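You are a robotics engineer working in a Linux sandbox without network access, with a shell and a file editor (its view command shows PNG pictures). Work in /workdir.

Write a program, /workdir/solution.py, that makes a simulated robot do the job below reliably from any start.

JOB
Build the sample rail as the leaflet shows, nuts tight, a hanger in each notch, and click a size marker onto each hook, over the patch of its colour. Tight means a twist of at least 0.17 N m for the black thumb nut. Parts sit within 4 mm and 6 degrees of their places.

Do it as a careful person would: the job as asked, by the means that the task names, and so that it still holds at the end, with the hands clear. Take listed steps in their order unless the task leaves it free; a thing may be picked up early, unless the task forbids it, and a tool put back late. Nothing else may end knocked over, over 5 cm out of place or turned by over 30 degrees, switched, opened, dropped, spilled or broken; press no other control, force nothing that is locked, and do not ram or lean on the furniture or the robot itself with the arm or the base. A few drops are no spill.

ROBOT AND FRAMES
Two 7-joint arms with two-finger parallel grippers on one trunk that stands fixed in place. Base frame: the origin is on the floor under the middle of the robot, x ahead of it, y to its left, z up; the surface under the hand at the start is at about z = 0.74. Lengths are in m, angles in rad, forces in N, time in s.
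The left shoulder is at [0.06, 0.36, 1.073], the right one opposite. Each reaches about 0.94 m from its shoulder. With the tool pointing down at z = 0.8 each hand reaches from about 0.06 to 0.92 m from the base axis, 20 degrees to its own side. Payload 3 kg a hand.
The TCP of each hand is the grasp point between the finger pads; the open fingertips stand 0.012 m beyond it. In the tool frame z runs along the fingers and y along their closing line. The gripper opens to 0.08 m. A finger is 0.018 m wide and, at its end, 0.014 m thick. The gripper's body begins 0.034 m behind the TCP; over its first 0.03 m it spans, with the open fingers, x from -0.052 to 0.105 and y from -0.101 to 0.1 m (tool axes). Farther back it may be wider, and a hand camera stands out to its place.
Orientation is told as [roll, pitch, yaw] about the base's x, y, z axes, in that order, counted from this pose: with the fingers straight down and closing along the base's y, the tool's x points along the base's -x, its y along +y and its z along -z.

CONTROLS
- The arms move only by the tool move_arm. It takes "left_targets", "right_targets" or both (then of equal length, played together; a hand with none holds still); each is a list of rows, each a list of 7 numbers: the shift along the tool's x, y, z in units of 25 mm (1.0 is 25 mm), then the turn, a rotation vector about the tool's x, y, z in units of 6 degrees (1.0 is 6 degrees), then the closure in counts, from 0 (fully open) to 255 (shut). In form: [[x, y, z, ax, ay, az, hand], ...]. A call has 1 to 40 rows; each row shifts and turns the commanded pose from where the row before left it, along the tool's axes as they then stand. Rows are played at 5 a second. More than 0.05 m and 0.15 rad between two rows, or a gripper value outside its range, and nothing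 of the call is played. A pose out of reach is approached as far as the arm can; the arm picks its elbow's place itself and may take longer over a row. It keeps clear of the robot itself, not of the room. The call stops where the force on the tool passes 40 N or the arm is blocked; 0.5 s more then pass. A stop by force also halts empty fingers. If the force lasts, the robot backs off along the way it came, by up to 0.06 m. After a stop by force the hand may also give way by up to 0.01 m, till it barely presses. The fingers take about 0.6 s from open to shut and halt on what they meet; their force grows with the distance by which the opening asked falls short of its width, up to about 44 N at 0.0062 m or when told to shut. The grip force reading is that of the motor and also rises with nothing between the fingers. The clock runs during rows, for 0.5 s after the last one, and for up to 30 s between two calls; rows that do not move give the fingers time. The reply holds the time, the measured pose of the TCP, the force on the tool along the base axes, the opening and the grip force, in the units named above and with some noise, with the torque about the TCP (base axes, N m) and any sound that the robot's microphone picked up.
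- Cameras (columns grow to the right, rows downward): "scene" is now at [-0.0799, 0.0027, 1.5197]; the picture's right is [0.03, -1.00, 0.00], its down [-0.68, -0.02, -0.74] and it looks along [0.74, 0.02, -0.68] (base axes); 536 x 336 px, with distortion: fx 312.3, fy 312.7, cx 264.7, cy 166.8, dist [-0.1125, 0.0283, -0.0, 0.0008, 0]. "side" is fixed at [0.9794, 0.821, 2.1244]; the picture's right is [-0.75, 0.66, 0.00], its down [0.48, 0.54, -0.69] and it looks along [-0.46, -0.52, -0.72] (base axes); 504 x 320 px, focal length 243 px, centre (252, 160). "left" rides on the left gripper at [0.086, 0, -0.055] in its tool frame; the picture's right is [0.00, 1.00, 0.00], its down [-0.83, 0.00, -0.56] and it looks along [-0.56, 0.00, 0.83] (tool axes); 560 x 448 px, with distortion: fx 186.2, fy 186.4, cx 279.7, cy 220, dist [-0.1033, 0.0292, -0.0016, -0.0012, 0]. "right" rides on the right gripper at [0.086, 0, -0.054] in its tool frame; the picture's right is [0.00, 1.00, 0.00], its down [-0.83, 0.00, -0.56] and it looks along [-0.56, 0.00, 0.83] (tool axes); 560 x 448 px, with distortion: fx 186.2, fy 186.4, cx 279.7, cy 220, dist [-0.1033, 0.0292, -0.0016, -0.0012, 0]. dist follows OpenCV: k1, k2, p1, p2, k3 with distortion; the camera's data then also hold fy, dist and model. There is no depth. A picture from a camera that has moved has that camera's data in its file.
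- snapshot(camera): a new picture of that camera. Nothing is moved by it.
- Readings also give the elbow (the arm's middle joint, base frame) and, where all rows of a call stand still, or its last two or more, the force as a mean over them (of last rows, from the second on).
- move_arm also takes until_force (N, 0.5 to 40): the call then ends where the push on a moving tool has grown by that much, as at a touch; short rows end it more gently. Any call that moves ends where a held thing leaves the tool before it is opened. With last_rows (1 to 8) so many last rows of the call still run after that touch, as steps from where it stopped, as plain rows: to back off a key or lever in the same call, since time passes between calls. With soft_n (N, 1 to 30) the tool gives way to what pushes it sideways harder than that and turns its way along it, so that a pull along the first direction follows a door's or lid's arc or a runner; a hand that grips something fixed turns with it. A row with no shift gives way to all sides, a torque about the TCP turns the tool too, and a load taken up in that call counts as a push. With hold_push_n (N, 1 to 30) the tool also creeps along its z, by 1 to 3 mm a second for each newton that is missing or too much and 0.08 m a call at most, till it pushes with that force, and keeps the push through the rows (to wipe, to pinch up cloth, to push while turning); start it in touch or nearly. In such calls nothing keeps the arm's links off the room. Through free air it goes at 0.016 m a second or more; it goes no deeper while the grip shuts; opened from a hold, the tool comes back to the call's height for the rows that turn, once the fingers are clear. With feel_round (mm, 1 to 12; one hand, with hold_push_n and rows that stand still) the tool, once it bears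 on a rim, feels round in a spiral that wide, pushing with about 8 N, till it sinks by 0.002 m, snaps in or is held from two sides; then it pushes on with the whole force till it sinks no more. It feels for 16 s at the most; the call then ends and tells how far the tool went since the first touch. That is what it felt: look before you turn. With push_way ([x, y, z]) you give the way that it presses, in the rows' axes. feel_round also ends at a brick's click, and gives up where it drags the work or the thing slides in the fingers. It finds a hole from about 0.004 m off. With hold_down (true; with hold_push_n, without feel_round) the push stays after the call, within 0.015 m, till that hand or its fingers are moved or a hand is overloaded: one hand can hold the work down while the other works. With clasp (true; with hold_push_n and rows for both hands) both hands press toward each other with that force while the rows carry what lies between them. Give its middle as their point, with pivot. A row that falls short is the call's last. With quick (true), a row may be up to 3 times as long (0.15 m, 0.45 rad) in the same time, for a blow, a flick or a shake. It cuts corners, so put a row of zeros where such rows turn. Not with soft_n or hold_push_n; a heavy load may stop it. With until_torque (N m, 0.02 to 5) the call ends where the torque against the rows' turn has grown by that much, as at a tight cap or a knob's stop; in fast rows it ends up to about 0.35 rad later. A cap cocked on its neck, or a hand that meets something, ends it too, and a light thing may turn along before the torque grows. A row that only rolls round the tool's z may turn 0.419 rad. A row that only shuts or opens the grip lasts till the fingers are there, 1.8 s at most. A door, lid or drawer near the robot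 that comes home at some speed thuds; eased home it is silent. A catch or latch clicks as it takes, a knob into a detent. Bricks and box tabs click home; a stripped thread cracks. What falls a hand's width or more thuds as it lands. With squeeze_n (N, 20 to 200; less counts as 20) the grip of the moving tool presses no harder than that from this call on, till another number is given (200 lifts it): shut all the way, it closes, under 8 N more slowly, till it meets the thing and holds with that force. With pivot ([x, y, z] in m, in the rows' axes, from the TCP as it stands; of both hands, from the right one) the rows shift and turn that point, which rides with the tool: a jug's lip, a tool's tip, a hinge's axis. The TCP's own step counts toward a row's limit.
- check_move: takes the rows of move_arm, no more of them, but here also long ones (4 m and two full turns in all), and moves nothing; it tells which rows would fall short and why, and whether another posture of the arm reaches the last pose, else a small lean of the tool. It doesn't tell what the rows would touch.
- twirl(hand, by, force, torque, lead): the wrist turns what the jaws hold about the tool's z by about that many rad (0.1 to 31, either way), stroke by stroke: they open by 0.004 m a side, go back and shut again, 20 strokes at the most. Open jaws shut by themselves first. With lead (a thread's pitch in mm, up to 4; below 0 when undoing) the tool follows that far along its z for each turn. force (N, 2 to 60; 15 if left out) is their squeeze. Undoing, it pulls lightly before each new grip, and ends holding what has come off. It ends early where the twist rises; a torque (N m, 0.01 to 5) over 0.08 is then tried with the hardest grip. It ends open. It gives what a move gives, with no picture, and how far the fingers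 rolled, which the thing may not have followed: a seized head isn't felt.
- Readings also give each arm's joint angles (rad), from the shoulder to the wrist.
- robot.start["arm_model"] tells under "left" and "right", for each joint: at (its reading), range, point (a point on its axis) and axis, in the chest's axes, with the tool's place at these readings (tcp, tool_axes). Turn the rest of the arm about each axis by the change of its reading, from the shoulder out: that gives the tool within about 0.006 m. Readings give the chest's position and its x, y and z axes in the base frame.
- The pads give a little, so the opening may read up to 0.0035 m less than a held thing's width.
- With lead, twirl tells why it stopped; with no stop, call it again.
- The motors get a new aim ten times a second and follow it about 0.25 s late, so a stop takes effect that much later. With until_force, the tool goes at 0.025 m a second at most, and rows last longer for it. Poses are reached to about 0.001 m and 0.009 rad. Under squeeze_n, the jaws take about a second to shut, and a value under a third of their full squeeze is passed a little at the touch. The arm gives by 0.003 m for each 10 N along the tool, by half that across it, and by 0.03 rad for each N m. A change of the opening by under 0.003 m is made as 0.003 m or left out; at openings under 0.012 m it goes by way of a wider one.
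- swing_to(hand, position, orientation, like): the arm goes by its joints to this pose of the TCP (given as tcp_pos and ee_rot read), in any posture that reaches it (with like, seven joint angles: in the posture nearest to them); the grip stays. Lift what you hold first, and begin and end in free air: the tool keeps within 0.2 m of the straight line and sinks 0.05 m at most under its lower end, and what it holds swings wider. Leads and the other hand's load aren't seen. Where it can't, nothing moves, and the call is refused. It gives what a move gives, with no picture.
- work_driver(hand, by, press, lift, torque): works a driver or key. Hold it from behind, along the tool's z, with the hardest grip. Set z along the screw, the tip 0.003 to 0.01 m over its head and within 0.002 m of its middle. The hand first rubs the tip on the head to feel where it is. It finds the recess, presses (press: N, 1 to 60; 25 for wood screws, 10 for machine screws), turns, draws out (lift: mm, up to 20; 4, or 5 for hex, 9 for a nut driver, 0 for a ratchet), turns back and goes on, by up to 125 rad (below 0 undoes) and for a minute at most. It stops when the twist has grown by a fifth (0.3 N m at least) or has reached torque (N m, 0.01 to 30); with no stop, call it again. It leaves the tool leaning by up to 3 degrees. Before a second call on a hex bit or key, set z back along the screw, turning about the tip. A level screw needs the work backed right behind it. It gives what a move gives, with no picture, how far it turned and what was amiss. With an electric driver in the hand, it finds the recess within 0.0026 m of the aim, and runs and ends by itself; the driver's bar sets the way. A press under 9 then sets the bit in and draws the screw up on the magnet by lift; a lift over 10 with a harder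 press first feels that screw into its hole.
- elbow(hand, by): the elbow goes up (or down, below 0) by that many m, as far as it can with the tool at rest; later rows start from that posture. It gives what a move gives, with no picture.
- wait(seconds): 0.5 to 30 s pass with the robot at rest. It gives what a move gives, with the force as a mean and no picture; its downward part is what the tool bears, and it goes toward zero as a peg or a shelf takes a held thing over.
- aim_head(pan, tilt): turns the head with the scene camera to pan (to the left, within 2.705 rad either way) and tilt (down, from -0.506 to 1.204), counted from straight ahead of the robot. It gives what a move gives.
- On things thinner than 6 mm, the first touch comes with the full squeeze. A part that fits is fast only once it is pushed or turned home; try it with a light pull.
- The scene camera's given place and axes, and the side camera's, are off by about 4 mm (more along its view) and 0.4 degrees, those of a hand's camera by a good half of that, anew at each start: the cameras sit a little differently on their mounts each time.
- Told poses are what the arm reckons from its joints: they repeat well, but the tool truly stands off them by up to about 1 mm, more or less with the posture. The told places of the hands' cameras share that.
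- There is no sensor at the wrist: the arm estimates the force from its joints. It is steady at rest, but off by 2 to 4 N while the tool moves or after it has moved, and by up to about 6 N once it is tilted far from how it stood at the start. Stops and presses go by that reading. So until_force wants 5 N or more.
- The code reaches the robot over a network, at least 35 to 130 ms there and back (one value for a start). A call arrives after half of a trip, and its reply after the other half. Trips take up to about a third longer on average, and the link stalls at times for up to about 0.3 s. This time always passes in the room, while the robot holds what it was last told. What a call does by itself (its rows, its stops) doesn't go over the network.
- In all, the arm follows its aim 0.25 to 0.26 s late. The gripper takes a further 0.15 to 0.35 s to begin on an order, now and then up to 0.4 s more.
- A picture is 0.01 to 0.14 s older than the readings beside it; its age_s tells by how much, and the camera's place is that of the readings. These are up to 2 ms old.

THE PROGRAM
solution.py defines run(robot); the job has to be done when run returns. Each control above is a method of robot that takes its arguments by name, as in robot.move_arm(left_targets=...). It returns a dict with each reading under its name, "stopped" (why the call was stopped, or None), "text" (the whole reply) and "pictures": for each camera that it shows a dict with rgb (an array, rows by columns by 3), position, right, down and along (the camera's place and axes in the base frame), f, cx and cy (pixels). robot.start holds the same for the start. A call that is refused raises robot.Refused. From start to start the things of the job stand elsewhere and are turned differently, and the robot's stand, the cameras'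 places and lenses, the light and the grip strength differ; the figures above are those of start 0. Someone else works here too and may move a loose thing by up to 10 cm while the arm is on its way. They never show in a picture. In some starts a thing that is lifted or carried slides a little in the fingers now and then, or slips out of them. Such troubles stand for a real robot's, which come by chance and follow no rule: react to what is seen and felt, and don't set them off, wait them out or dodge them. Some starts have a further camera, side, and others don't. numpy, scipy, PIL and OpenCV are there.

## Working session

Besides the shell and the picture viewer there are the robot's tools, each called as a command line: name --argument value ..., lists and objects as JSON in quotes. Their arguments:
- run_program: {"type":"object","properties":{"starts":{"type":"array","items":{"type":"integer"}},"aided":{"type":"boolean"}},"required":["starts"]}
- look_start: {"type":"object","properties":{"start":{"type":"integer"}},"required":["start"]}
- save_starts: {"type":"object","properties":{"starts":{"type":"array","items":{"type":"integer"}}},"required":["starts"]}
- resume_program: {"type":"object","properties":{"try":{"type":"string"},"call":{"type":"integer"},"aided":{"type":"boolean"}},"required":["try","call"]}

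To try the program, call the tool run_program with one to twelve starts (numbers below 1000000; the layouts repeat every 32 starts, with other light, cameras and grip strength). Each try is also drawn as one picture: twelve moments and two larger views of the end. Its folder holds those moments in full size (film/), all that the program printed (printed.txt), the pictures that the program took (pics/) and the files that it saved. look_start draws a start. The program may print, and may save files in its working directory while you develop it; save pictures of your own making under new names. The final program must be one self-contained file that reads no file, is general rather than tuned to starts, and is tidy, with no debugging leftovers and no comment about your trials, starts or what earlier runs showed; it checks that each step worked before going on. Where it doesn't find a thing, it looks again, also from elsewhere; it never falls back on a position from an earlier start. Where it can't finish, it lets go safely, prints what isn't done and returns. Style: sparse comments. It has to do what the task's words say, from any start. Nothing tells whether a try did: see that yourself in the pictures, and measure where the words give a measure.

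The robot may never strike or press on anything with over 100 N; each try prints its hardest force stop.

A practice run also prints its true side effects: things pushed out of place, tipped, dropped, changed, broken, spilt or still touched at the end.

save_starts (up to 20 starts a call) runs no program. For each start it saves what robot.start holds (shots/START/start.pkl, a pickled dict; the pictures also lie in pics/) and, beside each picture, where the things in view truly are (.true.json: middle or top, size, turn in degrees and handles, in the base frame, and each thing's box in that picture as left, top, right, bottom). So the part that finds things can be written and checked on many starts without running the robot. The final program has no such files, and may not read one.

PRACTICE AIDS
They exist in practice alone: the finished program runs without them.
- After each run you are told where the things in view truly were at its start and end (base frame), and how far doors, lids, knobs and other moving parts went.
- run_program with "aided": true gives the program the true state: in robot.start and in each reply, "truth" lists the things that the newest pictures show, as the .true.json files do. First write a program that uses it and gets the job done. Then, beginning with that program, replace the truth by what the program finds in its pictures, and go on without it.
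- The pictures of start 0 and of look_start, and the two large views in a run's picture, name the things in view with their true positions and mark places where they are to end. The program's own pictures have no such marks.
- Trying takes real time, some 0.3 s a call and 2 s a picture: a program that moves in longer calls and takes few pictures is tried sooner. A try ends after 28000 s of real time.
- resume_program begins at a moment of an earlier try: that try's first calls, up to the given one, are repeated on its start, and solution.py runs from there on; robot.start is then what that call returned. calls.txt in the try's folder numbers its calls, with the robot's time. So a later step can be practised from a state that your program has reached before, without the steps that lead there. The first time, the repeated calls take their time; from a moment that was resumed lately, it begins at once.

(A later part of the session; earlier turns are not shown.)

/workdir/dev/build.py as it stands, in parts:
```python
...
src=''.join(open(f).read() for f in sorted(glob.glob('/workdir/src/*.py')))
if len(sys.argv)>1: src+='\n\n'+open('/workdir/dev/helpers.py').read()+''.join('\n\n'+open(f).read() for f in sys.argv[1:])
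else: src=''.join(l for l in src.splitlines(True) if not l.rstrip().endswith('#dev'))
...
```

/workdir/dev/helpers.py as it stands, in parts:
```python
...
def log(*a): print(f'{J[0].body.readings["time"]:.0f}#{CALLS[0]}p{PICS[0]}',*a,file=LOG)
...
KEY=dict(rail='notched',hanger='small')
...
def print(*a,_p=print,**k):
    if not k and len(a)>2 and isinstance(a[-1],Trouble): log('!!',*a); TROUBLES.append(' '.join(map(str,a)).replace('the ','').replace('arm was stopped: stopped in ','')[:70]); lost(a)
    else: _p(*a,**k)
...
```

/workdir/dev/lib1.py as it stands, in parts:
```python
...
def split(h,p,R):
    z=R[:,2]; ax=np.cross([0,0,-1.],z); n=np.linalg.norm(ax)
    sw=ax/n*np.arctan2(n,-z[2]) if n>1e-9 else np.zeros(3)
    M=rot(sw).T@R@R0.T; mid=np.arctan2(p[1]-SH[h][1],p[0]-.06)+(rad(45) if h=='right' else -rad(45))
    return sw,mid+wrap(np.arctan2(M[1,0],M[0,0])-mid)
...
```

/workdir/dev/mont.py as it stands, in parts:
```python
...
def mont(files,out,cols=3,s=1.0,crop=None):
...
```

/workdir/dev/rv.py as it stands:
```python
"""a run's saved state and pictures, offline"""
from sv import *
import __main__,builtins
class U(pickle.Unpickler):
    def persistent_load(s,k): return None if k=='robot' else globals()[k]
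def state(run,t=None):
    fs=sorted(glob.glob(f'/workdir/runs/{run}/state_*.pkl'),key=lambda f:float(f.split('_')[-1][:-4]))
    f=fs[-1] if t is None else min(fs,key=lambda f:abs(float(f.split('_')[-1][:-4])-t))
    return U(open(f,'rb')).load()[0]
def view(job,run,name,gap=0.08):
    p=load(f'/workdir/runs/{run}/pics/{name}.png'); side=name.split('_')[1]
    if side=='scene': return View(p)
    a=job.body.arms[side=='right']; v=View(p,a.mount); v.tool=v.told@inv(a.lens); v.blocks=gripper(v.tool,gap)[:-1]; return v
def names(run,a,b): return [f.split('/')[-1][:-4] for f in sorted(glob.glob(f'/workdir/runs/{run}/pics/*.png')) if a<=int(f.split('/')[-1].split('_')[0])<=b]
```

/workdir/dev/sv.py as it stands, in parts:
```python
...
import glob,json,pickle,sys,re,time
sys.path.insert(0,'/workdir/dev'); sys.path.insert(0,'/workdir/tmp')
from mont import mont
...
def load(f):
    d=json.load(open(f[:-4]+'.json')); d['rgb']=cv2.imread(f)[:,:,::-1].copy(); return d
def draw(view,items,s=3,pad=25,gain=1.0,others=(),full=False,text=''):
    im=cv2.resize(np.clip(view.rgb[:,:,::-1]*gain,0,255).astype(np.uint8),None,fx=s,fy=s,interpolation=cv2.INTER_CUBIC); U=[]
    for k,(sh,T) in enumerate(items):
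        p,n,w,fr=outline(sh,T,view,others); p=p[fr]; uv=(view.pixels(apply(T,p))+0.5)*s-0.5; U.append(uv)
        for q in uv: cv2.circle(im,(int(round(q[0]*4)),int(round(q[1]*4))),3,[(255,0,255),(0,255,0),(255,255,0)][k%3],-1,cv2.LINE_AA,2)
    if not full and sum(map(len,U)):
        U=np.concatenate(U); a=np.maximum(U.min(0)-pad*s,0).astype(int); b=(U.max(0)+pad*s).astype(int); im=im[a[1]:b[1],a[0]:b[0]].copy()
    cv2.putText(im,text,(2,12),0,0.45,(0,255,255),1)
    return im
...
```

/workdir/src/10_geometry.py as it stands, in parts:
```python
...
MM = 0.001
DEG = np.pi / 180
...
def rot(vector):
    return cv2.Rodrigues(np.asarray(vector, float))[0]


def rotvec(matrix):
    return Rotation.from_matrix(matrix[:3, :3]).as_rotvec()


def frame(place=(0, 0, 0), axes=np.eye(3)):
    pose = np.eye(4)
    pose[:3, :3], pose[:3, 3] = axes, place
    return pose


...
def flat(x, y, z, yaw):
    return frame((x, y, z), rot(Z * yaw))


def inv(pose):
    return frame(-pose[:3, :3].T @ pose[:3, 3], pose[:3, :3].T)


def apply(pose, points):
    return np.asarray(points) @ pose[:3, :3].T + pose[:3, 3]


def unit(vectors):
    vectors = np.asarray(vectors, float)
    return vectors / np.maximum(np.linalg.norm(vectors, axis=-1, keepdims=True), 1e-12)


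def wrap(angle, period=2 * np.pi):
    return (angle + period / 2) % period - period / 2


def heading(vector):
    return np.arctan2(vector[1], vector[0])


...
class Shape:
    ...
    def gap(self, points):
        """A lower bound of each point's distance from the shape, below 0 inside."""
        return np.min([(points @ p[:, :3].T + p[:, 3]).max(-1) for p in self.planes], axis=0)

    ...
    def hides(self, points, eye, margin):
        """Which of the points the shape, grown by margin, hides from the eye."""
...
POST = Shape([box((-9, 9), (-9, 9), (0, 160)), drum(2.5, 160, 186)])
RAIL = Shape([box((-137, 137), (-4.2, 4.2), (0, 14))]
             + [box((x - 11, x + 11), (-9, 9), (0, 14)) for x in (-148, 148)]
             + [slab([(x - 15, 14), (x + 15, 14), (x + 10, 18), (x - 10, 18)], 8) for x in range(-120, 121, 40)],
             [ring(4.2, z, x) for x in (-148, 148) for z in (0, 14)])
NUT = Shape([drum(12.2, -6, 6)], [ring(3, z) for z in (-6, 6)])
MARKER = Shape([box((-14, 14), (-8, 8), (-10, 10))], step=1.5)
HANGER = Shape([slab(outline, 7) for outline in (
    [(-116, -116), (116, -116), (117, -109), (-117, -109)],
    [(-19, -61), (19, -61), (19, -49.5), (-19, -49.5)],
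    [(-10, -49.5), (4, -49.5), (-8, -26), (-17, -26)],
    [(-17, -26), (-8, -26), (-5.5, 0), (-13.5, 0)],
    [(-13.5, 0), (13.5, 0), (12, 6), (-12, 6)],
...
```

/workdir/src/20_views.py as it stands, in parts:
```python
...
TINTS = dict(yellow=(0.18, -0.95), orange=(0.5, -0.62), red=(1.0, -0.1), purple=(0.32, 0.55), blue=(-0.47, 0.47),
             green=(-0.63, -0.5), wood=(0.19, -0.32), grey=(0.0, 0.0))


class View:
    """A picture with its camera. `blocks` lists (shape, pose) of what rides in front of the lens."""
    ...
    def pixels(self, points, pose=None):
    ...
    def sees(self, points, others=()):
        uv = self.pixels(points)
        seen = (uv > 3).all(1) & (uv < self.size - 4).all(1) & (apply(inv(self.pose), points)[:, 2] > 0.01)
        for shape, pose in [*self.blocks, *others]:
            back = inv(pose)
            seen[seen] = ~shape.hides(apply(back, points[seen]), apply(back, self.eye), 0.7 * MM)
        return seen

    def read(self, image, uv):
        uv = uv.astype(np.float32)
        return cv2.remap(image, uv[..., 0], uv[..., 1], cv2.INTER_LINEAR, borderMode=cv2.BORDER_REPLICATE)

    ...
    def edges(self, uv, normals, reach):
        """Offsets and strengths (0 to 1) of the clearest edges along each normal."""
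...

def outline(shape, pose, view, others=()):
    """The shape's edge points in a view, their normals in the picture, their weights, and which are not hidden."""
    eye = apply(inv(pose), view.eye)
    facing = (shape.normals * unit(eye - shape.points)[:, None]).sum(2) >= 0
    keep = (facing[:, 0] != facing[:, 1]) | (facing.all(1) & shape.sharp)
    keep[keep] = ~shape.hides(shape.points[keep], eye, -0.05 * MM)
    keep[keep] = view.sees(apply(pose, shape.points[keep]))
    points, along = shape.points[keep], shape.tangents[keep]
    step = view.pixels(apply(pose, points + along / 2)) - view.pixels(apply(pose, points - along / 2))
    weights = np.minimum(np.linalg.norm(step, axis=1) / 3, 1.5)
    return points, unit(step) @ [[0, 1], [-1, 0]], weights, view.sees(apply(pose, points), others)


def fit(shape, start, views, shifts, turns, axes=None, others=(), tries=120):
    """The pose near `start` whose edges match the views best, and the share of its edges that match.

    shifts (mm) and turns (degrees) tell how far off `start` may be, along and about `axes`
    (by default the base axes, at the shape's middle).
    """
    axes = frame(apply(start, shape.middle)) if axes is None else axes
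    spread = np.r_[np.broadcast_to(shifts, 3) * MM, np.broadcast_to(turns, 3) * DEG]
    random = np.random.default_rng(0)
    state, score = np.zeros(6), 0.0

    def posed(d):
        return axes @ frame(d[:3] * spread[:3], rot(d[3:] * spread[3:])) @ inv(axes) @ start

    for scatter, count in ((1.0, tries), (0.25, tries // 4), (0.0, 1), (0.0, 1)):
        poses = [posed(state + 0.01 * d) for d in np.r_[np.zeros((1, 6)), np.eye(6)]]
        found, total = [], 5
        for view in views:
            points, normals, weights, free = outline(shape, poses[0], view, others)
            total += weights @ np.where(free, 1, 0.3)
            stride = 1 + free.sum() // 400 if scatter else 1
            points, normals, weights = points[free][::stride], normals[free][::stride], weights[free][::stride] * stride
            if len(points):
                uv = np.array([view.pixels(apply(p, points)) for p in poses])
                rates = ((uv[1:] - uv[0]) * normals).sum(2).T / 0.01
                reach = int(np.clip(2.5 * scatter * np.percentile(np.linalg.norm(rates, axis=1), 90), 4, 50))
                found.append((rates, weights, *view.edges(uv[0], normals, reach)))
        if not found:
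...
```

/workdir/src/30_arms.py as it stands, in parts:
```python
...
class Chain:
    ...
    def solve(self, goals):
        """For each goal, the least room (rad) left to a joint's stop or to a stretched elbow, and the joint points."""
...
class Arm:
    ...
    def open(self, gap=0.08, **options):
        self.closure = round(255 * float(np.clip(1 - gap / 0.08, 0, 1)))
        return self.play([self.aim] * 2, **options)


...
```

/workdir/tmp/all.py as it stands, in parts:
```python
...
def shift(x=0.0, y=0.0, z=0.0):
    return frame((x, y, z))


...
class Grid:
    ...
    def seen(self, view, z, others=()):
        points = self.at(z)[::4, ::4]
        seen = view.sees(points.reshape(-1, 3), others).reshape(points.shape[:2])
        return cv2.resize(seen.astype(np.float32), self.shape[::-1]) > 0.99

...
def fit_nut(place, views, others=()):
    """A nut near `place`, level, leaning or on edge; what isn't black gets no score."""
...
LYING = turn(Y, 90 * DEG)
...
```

View /workdir/tmp/a.png

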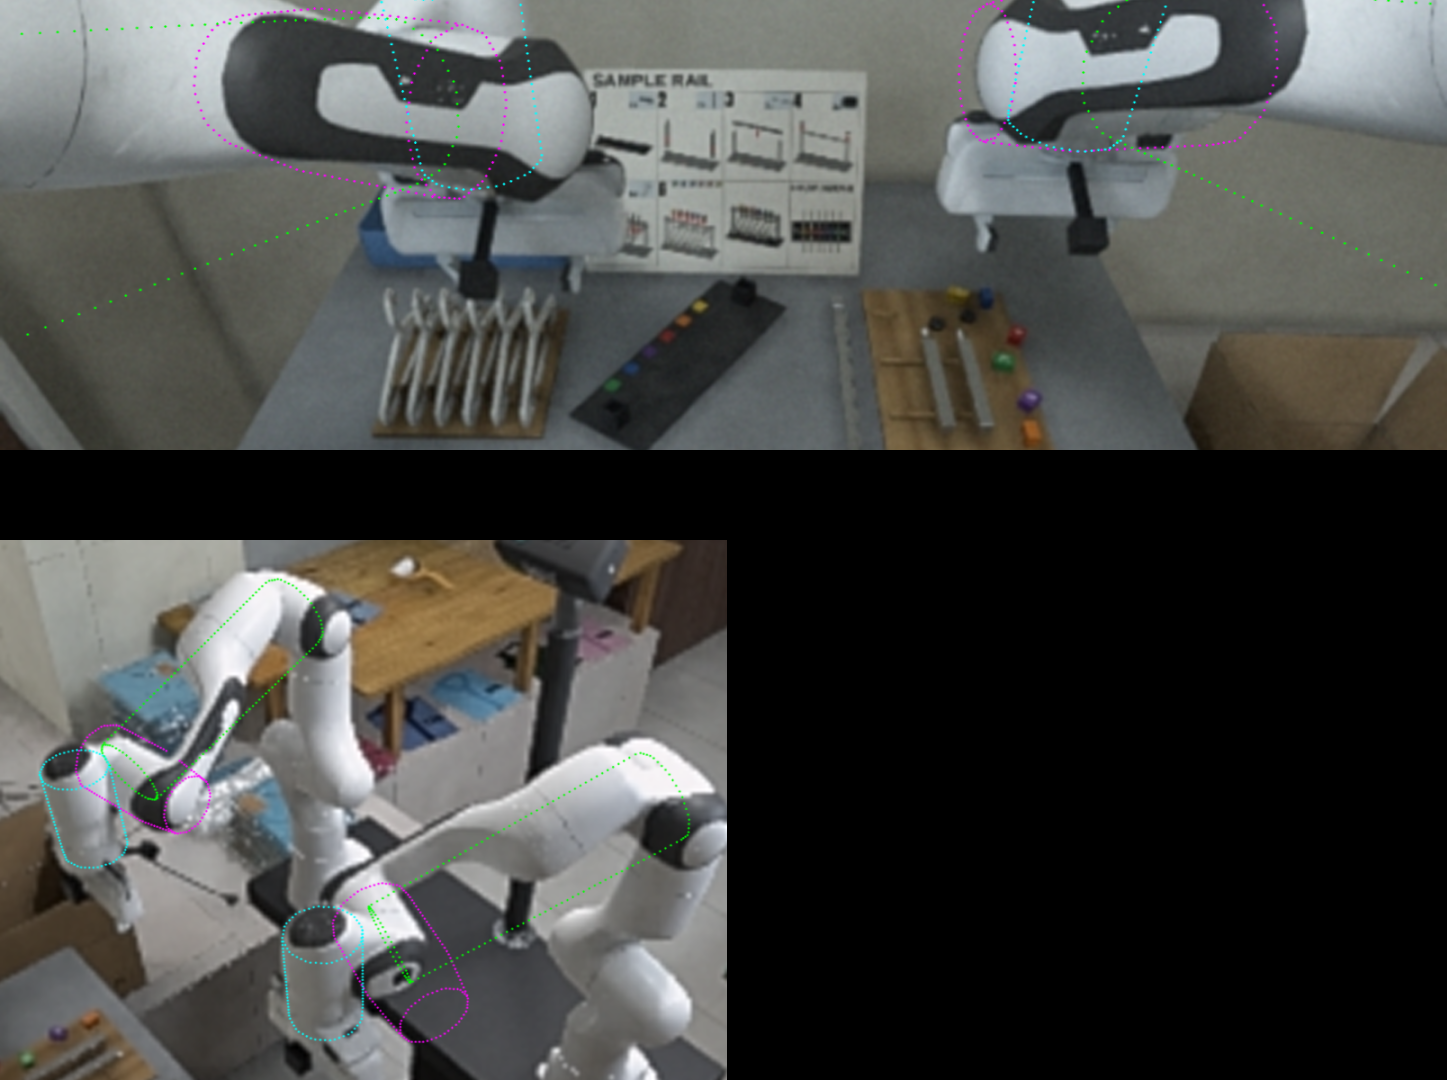

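```bash
cd /workdir
cat > dev/ed.py <<'E'
def sub(f,a,b,n=1):
    f='/workdir/'+(f if '/' in f else {'g':'src/10_geometry.py','v':'src/20_views.py','f':'src/25_finding.py','a':'src/30_arms.py','s':'src/40_scene.py','h':'src/50_handling.py','p':'src/60_foot.py','j':'src/70_job.py','d':'dev/helpers.py'}[f])
    s=open(f).read(); assert s.count(a)>=1,(f,a); open(f,'w').write(s.replace(a,b) if n==0 else s.replace(a,b,n))
def between(f,a,z,b):
    """replaces from the start of a up to (not including) z"""
    g='/workdir/'+(f if '/' in f else {'g':'src/10_geometry.py','v':'src/20_views.py','f':'src/25_finding.py','a':'src/30_arms.py','s':'src/40_scene.py','h':'src/50_handling.py','p':'src/60_foot.py','j':'src/70_job.py','d':'dev/helpers.py'}[f])
    s=open(g).read(); i=s.index(a); k=s.index(z,i+len(a)) if z else len(s); open(g,'w').write(s[:i]+b+s[k:])
E
python - <<'E'
import sys; sys.path.insert(0,'/workdir/dev')
from ed import *
between('v','def outline(',None,'''def outline(shape, pose, view, others=()):
    """The shape's edge points in a view, their normals in the picture, their weights, which way is out
    (0 for an inner edge), and which are not hidden."""
    eye = apply(inv(pose), view.eye)
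    facing = (shape.normals * unit(eye - shape.points)[:, None]).sum(2) >= 0
    rim = facing[:, 0] != facing[:, 1]
    keep = rim | (facing.all(1) & shape.sharp)
    keep[keep] = ~shape.hides(shape.points[keep], eye, -0.05 * MM)
    keep[keep] = view.sees(apply(pose, shape.points[keep]))
    points = shape.points[keep]
    step, out = (view.pixels(apply(pose, points + way / 2)) - view.pixels(apply(pose, points - way / 2))
                 for way in (shape.tangents[keep], shape.normals[keep].sum(1) * MM))
    normals, weights = unit(step) @ [[0, 1], [-1, 0]], np.minimum(np.linalg.norm(step, axis=1) / 3, 1.5)
    return points, normals, weights, rim[keep] * np.sign((out * normals).sum(1)), view.sees(apply(pose, points), others)


def fit(shape, start, views, shifts, turns, axes=None, others=(), tries=120):
    """The pose near `start` whose edges match the views best, and the share of its edges that match.

    shifts (mm) and turns (degrees) tell how far off `start` may be, along and about `axes`
    (by default the base axes, at the shape's middle). A seventh unknown is how much a picture fattens the shape.
    """
    axes = frame(apply(start, shape.middle)) if axes is None else axes
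    spread = np.r_[np.broadcast_to(shifts, 3) * MM, np.broadcast_to(turns, 3) * DEG, 0]
    random = np.random.default_rng(0)
    state, score = np.zeros(7), 0.0

    def posed(d):
        return axes @ frame(d[:3] * spread[:3], rot(d[3:6] * spread[3:6])) @ inv(axes) @ start

    for scatter, count in ((1.0, tries), (0.25, tries // 4), (0.0, 1), (0.0, 1)):
        poses = [posed(state + 0.01 * d) for d in np.r_[np.zeros((1, 7)), np.eye(6, 7)]]
        found, total = [], 5
        for view in views:
            *parts, free = outline(shape, poses[0], view, others)
            total += parts[2] @ np.where(free, 1, 0.3)
            stride = 1 + free.sum() // 400 if scatter else 1
            points, normals, weights, out = (part[free][::stride] for part in parts)
            if len(points):
                uv = np.array([view.pixels(apply(p, points)) for p in poses])
                rates = ((uv[1:] - uv[0]) * normals).sum(2).T / 0.01
                reach = int(np.clip(2.5 * scatter * np.percentile(np.linalg.norm(rates, axis=1), 90), 4, 50))
                found.append((np.c_[rates, FATTENING * out], weights * stride, *view.edges(uv[0], normals, reach)))
        if not found:
            return start, 0.0
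        rates, weights, offsets, strengths = (np.concatenate(a).astype(np.float32) for a in zip(*found))
        steps = random.uniform(-1.7, 1.7, (count, 7)) * scatter * (spread > 0)
        steps[0] = 0
        widest = np.clip(0.3 * scatter * np.median(np.linalg.norm(rates, axis=1)), 1.0, 5.0)
        outer = (rates[:, :, None] * rates[:, None, :]).reshape(-1, 49)
        for blur in np.geomspace(widest, 0.7, 9):
            miss = offsets - (steps.astype(np.float32) @ rates.T)[:, :, None]
            match = strengths * np.exp(miss * miss * np.float32(-0.5 / blur ** 2))
            share = match * (weights / (match.sum(2) + 0.15))[:, :, None] * np.float32(0.25 / blur ** 2)
            normal = (share.sum(2) @ outer).reshape(-1, 7, 7) + np.eye(7)
            steps = np.linalg.solve(normal, ((share * offsets).sum(2) @ rates - state)[:, :, None])[:, :, 0]
        miss = offsets - (steps @ rates.T)[:, :, None]
        scores = (strengths * np.exp(-0.5 * miss ** 2)).max(2) @ weights / total
        best = np.argmax(scores - 0.005 * ((state + steps) ** 2).sum(1))
        state, score = np.r_[(state + steps[best])[:6], 0], scores[best]
        FAT[0] = steps[best][6] * FATTENING  #dev
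    return posed(state), score
''')
sub('v',"grey=(0.0, 0.0))\n","grey=(0.0, 0.0))\nFATTENING = 0.4\nFAT = [0]  #dev\n")
sub('dev/sv.py',"p,n,w,fr=outline","p,n,w,_,fr=outline")
E
cat > dev/ev.py <<'E'
"""in-hand pictures of a batch with true poses"""
from rv import *
SH=dict(post=POST,rail=RAIL,nut=NUT,hanger=HANGER); KEY=dict(rail='notched',hanger='small')
def truths(run):
    f=open(f'/workdir/runs/{run}/truths.pkl','rb'); T={}
    try:
        while True: c,p,cam,t=pickle.load(f); T[c]=(cam,t)
    except EOFError: return T
def holds(prefix,kinds):
    for d in sorted(glob.glob(f'/workdir/runs/{prefix}*')):
        run=d.split('/')[-1]; job=state(run); T=truths(run)
        for l in open(d+'/log.txt'):
            m=re.search(r'#(\d+)p\d+\s+hold gap([\d.]+) .*? (\w+) (\[.*?\]) err',l)
            if not m: continue
            kind=m[3] if m[3] in SH else 'marker'; c=int(m[1]); cam,t=T[c]
            f=f'{d}/pics/{c:03d}_{cam}.png'
            if kind not in kinds or not glob.glob(f): continue
            q=min((q for q in t if KEY.get(m[3],m[3]) in q['name']),key=lambda q:np.linalg.norm(np.array(q['centre'])*1e3-eval(m[4])))
            if q['tilt']>1 or q['centre'][2]<.83: continue
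            v=view(job,run,f'{c:03d}_{cam}',float(m[2])*MM); sh=SH.get(kind,MARKER); y=heading(v.tool[:3,1]); y+=np.round(wrap(q['yaw']*DEG-y)/(np.pi/2))*np.pi/2
            yield run,c,kind,sh,v,flat(*q['centre'],y)@frame(-sh.middle)
E
cat > tmp/e1.py <<'E'
import sys; sys.path.insert(0,'/workdir/dev')
import ev,sv,collections; from ev import *
D=collections.defaultdict(list)
for run,c,kind,sh,v,P in holds('019',['rail','post','nut','hanger','marker']):
    if len(D[kind,0])>=22: continue
    end=dict(post=Z*0,rail=X*.148,hanger=0*X).get(kind,0*X)
    for fat in (0,.4):
        sv.FATTENING=fat
        pose,s=fit(sh,P,[v],(1,.2,2.5),(.2,1.5 if sh in(POST,RAIL,HANGER) else 4,.2),v.tool); f=FAT[0]
        s0=fit(sh,P,[v],(.5,.2,.5),(.2,.2,.2),v.tool,tries=8)[1]
        D[kind,fat].append([*(v.tool[:3,:3].T@(apply(pose,end)-apply(P,end))*1e3),(v.tool[:3,:3].T@rotvec(pose@inv(P)))[1]/DEG,f,s*10,(s-s0)*100])
np.set_printoptions(precision=1)
for k in sorted(D): e=np.array(D[k]); print(k,len(e),'mean',e.mean(0),'sd',e.std(0),'max',np.abs(e).max(0)[[0,2,3,6]])
E
python tmp/e1.py
```

```text
('hanger', 0) 8 mean [-0.9  0.1  0.  -0.5  0.   1.8  1.4] sd [2.  0.4 4.7 1.2 0.  1.5 2.3] max [ 5.3 10.3  2.3  7.1]
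('hanger', 0.4) 8 mean [-1.1  0.1 -0.1 -0.4  0.   1.8  1.6] sd [1.9 0.4 4.8 1.2 0.1 1.4 1.8] max [ 5.1 10.3  2.2  5.6]
('marker', 0) 3 mean [0.2 0.  1.3 0.6 0.  1.  7.8] sd [ 0.3  0.   1.8  0.8  0.   1.5 11.1] max [ 0.7  3.9  1.7 23.5]
('marker', 0.4) 3 mean [0.2 0.  1.3 0.6 0.1 1.  7.9] sd [ 0.3  0.   1.9  0.9  0.1  1.5 11.1] max [ 0.6  3.9  1.9 23.6]
('nut', 0) 2 mean [ 0.   0.   0.   0.  -0.1  0.   0. ] sd [0.  0.  0.  0.  0.1 0.  0. ] max [0. 0. 0. 0.]
('nut', 0.4) 2 mean [ 0.   0.   0.   0.  -0.1  0.   0. ] sd [0.  0.  0.  0.  0.1 0.  0. ] max [0. 0. 0. 0.]
('post', 0) 3 mean [ 0.7 -0.   3.4 -0.   0.   1.1  5.2] sd [0.2 0.  1.5 0.4 0.  0.5 2.1] max [1.  5.5 0.6 7. ]
('post', 0.4) 3 mean [ 0.7 -0.   3.2  0.   0.1  1.1  4.5] sd [0.2 0.  1.4 0.3 0.1 0.5 1.6] max [1.  5.2 0.5 6. ]
('rail', 0) 1 mean [ 0.   0.1  0.   0.1  0.   0.8 -0.1] sd [0. 0. 0. 0. 0. 0. 0.] max [0.  0.  0.1 0.1]
('rail', 0.4) 1 mean [ 0.   0.2  0.   0.1 -0.2  0.9 -0.9] sd [0. 0. 0. 0. 0. 0. 0.] max [0.  0.  0.1 0.9]
```

```bash
cd /workdir && ls runs/019_start135/pics | grep png | head -30 | tr '\n' ' '; ls runs/019_start135/pics | grep -c png; python - <<'E'
import sys; sys.path.insert(0,'/workdir/dev')
from ev import *
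T=truths('019_start135'); print([(c,v[0]) for c,v in T.items()][:26],len(T))
E
du -sh runs; ls runs | tr '\n' ' '
```

```text
000_left.png 000_right.png 000_scene.png 000_side.png 008_left.png 010_left.png 014_right.png 017_right.png 019_scene.png 023_right.png 035_right.png 040_left.png 051_left.png 058_right.png 060_right.png 063_right.png 065_right.png 069_right.png 077_right.png 086_right.png 091_right.png 093_right.png 096_right.png 098_right.png 102_right.png 109_right.png 118_right.png 122_right.png 125_right.png 127_right.png 146
[(6, 'left'), (8, 'left'), (11, 'right'), (13, 'right'), (15, 'scene'), (18, 'right'), (27, 'right'), (31, 'left'), (40, 'left'), (45, 'right'), (47, 'right'), (49, 'right'), (51, 'right'), (54, 'right'), (60, 'right'), (68, 'right'), (72, 'right'), (74, 'right'), (76, 'right'), (78, 'right'), (81, 'right'), (87, 'right'), (95, 'right'), (99, 'right'), (101, 'right'), (103, 'right')] 142
1.4G	runs
003_start0 004_start0 005_start0 006_start0 007_start0 008_start0 008_start2 009_start2 010_start25 011_start25 012_start25 013_start1 013_start10 013_start11 013_start12 013_start13 013_start14 013_start3 013_start4 013_start6 013_start7 013_start8 013_start9 014_start0 014_start10 014_start11 014_start20 014_start25 014_start26 014_start3 014_start4 014_start5 014_start7 015_start11 015_start7 016_start11 018_start101 018_start96 018_start98 019_start101 019_start130 019_start131 019_start132 019_start134 019_start135 019_start136 019_start137 019_start138 019_start140 019_start141 019_start96 
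```

```bash
cd /workdir && rm -rf runs/00[3-9]_* runs/01[0-3]_* && python - <<'E'
import sys; sys.path.insert(0,'/workdir/dev')
from ed import *
sub('dev/ev.py',"T[c]=(cam,t)","T[p]=(cam,t)")
sub('dev/ev.py',r"r'#(\d+)p\d+\s+hold",r"r'#\d+p(\d+)\s+hold")
sub('dev/ev.py',"            f=f'{d}/pics/{c:03d}_{cam}.png'\n            if kind not in kinds or not glob.glob(f): continue\n","            if kind not in kinds: continue\n")
sub('dev/ev.py',"view(job,run,f'{c:03d}_{cam}',","view(job,run,pics(run)[c],")
sub('dev/ev.py',"def holds(","def pics(run): return [None]+sorted(names(run,1,99999),key=lambda n:int(n.split('_')[0]))\ndef holds(")
E
python tmp/e1.py
```

```text
('hanger', 0) 22 mean [ 0.3  0.2 -1.5  0.1  0.   8.4  1.6] sd [0.3 0.5 0.4 0.2 0.  0.4 0.8] max [1.  2.2 0.7 3.4]
('hanger', 0.4) 22 mean [ 0.1  0.2 -1.3  0.2  0.2  8.7  1.2] sd [0.2 0.5 0.5 0.2 0.1 0.4 0.6] max [0.4 2.2 0.8 2.3]
('marker', 0) 22 mean [-0.7  0.   0.2  1.3  0.   7.2  7.5] sd [0.5 0.3 0.5 0.8 0.  0.7 5.2] max [ 1.8  1.4  2.5 22.4]
('marker', 0.4) 22 mean [-0.4  0.  -0.   1.2 -0.2  7.3  4.5] sd [0.4 0.3 0.5 0.9 0.2 0.6 3.5] max [ 1.   1.3  2.5 12.1]
('nut', 0) 16 mean [ 0.2  0.  -0.2  1.3  0.   4.8  4.2] sd [0.3 0.  0.6 1.9 0.  0.8 3.7] max [ 0.9  1.   4.8 16.2]
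('nut', 0.4) 16 mean [ 0.1  0.  -0.4  1.2  0.   4.9  3.9] sd [0.4 0.  1.  1.9 0.1 0.8 3.8] max [ 0.9  3.7  4.9 14.4]
('post', 0) 22 mean [-0.2  0.1  0.5 -0.2  0.   7.   1.3] sd [0.8 0.7 1.7 0.6 0.  0.6 2.1] max [1.7 5.6 1.7 6.7]
('post', 0.4) 22 mean [-0.2  0.1  0.6 -0.1  0.   7.1  1.6] sd [0.6 0.7 2.  0.7 0.4 0.5 2.3] max [1.3 5.2 1.6 7.8]
('rail', 0) 17 mean [ 0.5 -0.  -0.9  0.9  0.   7.4 11. ] sd [0.8 0.2 3.6 1.  0.  0.3 4.1] max [ 2.3  6.9  3.  17.3]
('rail', 0.4) 17 mean [ 1.  -0.   2.8  1.5  0.4  7.5  2.8] sd [0.6 0.3 3.2 0.9 0.2 0.3 2.3] max [2.  6.3 2.7 6.2]
```

```bash
cd /workdir && cat >> dev/ev.py <<'E'
def refits(prefix,kinds,low=True):
    for d in sorted(glob.glob(f'/workdir/runs/{prefix}*')):
        run=d.split('/')[-1]; job=state(run); T=truths(run); P=pics(run); last=None
        for l in open(d+'/log.txt'):
            m=re.search(r'#\d+p(\d+)\s+refit (\d) s.*? (\w+) (\[.*?\]) err',l)
            if not m or m[1]==last: continue
            last=m[1]; kind=m[3] if m[3] in SH or m[3]=='foot' else 'marker'; c=int(m[1]); cam,t=T[c]
            if kind not in kinds or low!=(eval(m[4])[2]<800): continue
            q=min((q for q in t if KEY.get(m[3],m[3]) in q['name']),key=lambda q:np.linalg.norm(np.array(q['centre'])*1e3-eval(m[4])))
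            yield run,c,m[3],[view(job,run,P[k]) for k in range(c-int(m[2])+1,c+1)],q,l
E
cat > tmp/e2.py <<'E'
import sys; sys.path.insert(0,'/workdir/dev')
import ev,sv,collections; from ev import *
D=collections.defaultdict(list)
for run,c,kind,V,q,l in refits('019',['nut','rail','post']):
    for v in V: v.pose=shift(z=.8*MM)@v.pose
    if kind!='nut' and len(D[kind,0])>=14: continue
    for fat in (0,.4):
        sv.FATTENING=fat
        if kind=='nut':
            pose,s=fit_nut(np.array(q['centre'])+(.002,-.002,.002),V); pose,s=fit(NUT,pose,V,(1.5,1.5,1),(3,3,0),tries=60); t=np.arccos(abs(pose[2,2]))/DEG-min(q['tilt'],180-q['tilt']); sh=NUT
        else:
            sh=SH[kind]; t=0
            if kind=='rail' and q['tilt']>2: continue
            best=[]
            for k in (0,1):
                P=flat(*q['centre'],(q['yaw']+(90 if kind=='post' else 0)+180*k)*DEG)@(LYING if kind=='post' else np.eye(4))@frame(-sh.middle)
                best.append(fit(sh,P,V,(1.5,1.5,1),(0,0,1),tries=30))
            pose,s=max(best,key=lambda b:b[1])
        D[kind,fat].append([*(apply(pose,sh.middle)-q['centre'])*1e3,t,FAT[0],s*10])
np.set_printoptions(precision=1)
for k in sorted(D): e=np.array(D[k]); print(k,len(e),'mean',e.mean(0),'sd',e.std(0),'max',np.abs(e).max(0)[:4])
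E
python tmp/e2.py
```

```text
('nut', 0) 25 mean [-0.2 -0.2 -0.3  4.   0.   6.6] sd [0.4 0.7 0.9 4.2 0.  0.5] max [ 0.8  1.2  3.1 15.5]
('nut', 0.4) 25 mean [-0.1 -0.2 -0.4  3.4  0.   6.8] sd [0.4 0.6 1.1 2.9 0.3 0.4] max [ 0.7  1.1  3.3 11.5]
('post', 0) 14 mean [-0.6 -0.2  0.2  0.   0.   7.7] sd [0.5 0.7 0.4 0.  0.  0.4] max [1.4 1.3 0.8 0. ]
('post', 0.4) 14 mean [-0.7 -0.3  0.4  0.  -0.3  8. ] sd [0.5 0.6 0.4 0.  0.1 0.3] max [1.6 1.1 1.1 0. ]
('rail', 0) 14 mean [-1.4 -0.1  0.4  0.   0.   6.8] sd [0.6 0.7 0.3 0.  0.  0.6] max [2.6 1.3 0.9 0. ]
('rail', 0.4) 14 mean [-1.4 -0.1  0.5  0.  -0.2  6.8] sd [0.6 0.7 0.3 0.  0.1 0.5] max [2.6 1.4 0.9 0. ]
```

```bash
cd /workdir && cat > tmp/e3.py <<'E'
import sys; sys.path.insert(0,'/workdir/dev')
import ev,sv,collections; from ev import *
ims=[]
for run,c,kind,V,q,l in refits('019_start13[05]',['rail']):
    if len(ims)>=2 and '130' in run: continue
    print(run,q); P=flat(*q['centre'],q['yaw']*DEG)@frame(-RAIL.middle)
    for v in V:
        v.pose=shift(z=.8*MM)@v.pose
        # rectified side-on strip at the rail's top level
        g=np.stack(np.meshgrid(np.arange(-170,170,.22),np.arange(-22,22,.22)),-1)*MM
        pts=apply(P,np.dstack([g,np.full(g.shape[:2],.014)])); im=np.clip(v.read(v.rgb,v.pixels(pts))[:,:,::-1]*1.2,0,255).astype(np.uint8).copy()
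        for x in (-159,-148,-137,137,148,159,*range(-120,121,40)): cv2.line(im,(int((x+170)/.22),0),(int((x+170)/.22),35),(255,0,255),1)
        ims.append(im)
mont(ims,'/workdir/tmp/a.png',1,1)
E
python tmp/e3.py | cut -c1-300
```

```text
019_start130 {'name': 'notched rail', 'centre': [0.795, -0.203, 0.765], 'size': [0.318, 0.018, 0.018], 'yaw': -2.0, 'tilt': 0, 'foot_top_z': [0.756, 0.774]}
019_start135 {'name': 'notched rail', 'centre': [0.755, -0.202, 0.765], 'size': [0.318, 0.018, 0.018], 'yaw': 0.0, 'tilt': 0, 'foot_top_z': [0.756, 0.774]}
```

View /workdir/tmp/a.png

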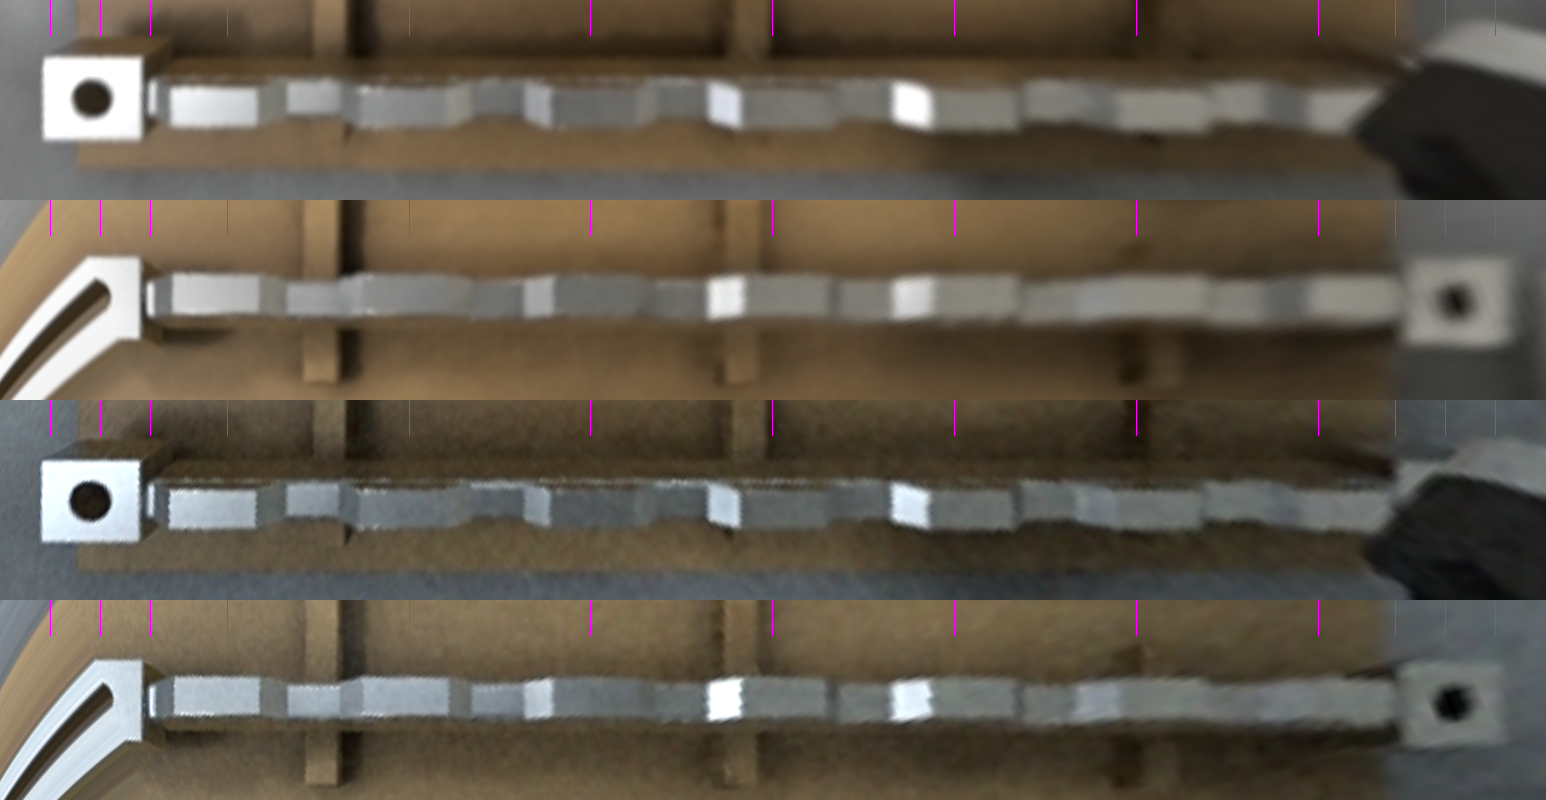

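```bash
cd /workdir && cat > tmp/e2.py <<'E'
import sys; sys.path.insert(0,'/workdir/dev')
import ev,sv,collections; from ev import *
D=collections.defaultdict(list); seen=set(); ray=unit([-86,0,55]); R=collections.defaultdict(list)
for run,c,kind,V,q,l in refits('019',['nut','rail','post']):
    if (run,kind) in seen or kind=='rail' and q['tilt']>2 or kind=='nut' and q['tilt']>2: continue
    seen.add((run,kind)); P0=[v.pose for v in V]
    for d in (0,1,2,3):
        for v,p in zip(V,P0): v.pose=frame(v.tool[:3,:3]@ray*d*MM)@p
        sh=SH[kind]; best=[]
        for k in range(1+(kind=='post')):
            P=flat(*q['centre'],(q['yaw']+(90 if kind=='post' else 0)+180*k)*DEG)@(LYING if kind=='post' else np.eye(4))@frame(-sh.middle)
            best.append(fit(sh,P,V,(1.5,1.5,1.5),(0,0,1*(kind!='nut')),tries=30))
        pose,s=max(best,key=lambda b:b[1])
        D[kind,d].append([*(apply(pose,sh.middle)-q['centre'])*1e3,FAT[0],s*100])
np.set_printoptions(precision=1)
for k in sorted(D): e=np.array(D[k]); print(k,len(e),'mean',e.mean(0),'sd',e.std(0),'max',np.abs(e).max(0)[:3])
print(np.array([np.array(D['rail',d])[:,4] for d in range(4)]).round())
E
python tmp/e2.py
```

```text
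('nut', 0) 9 mean [-0.4 -0.1 -0.8  0.3 68.3] sd [0.3 0.6 0.2 0.1 4.9] max [0.9 1.2 1.1]
('nut', 1) 9 mean [-0.4 -0.1 -0.4  0.2 68.8] sd [0.3 0.6 0.2 0.1 4.8] max [0.9 1.2 0.7]
('nut', 2) 9 mean [-0.5 -0.1  0.1  0.1 69.1] sd [0.3 0.6 0.3 0.1 4.9] max [0.9 1.2 0.4]
('nut', 3) 9 mean [-0.5 -0.1  0.5 -0.  69.3] sd [0.3 0.6 0.3 0.1 4.8] max [1.  1.2 0.8]
('post', 0) 12 mean [-0.6 -0.4 -0.5 -0.3 80.3] sd [0.7 0.6 0.5 0.1 4. ] max [1.6 1.3 1.6]
('post', 1) 12 mean [ 0.1 -0.4  0.3 -0.4 80. ] sd [0.5 0.6 0.5 0.1 3.9] max [0.9 1.3 1.1]
('post', 2) 12 mean [ 1.  -0.4  1.  -0.6 77.6] sd [0.6 0.6 0.5 0.1 4. ] max [1.9 1.3 1.9]
('post', 3) 12 mean [ 0.6 -0.4  1.9 -0.7 74. ] sd [1.3 0.6 0.5 0.1 4.1] max [2.5 1.3 2.8]
('rail', 0) 10 mean [-1.1 -0.3 -0.3 -0.2 66.7] sd [0.8 0.7 0.2 0.1 6.1] max [2.6 1.4 0.8]
('rail', 1) 10 mean [-0.2 -0.4  0.5 -0.3 67.2] sd [0.8 0.6 0.3 0.1 5.6] max [1.6 1.4 1. ]
('rail', 2) 10 mean [ 1.1 -0.4  1.4 -0.4 65.4] sd [0.9 0.6 0.5 0.1 5.5] max [2.6 1.4 2.2]
('rail', 3) 10 mean [ 2.3 -0.5  2.4 -0.5 63.4] sd [0.8 0.5 0.5 0.1 5.4] max [3.2 1.5 3.1]
[[73. 71. 65. 72. 64. 64. 68. 69. 70. 51.]
 [76. 72. 65. 71. 65. 65. 66. 70. 68. 54.]
 [74. 72. 62. 69. 64. 63. 64. 68. 66. 53.]
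 [72. 70. 59. 67. 62. 61. 62. 66. 63. 52.]]
```

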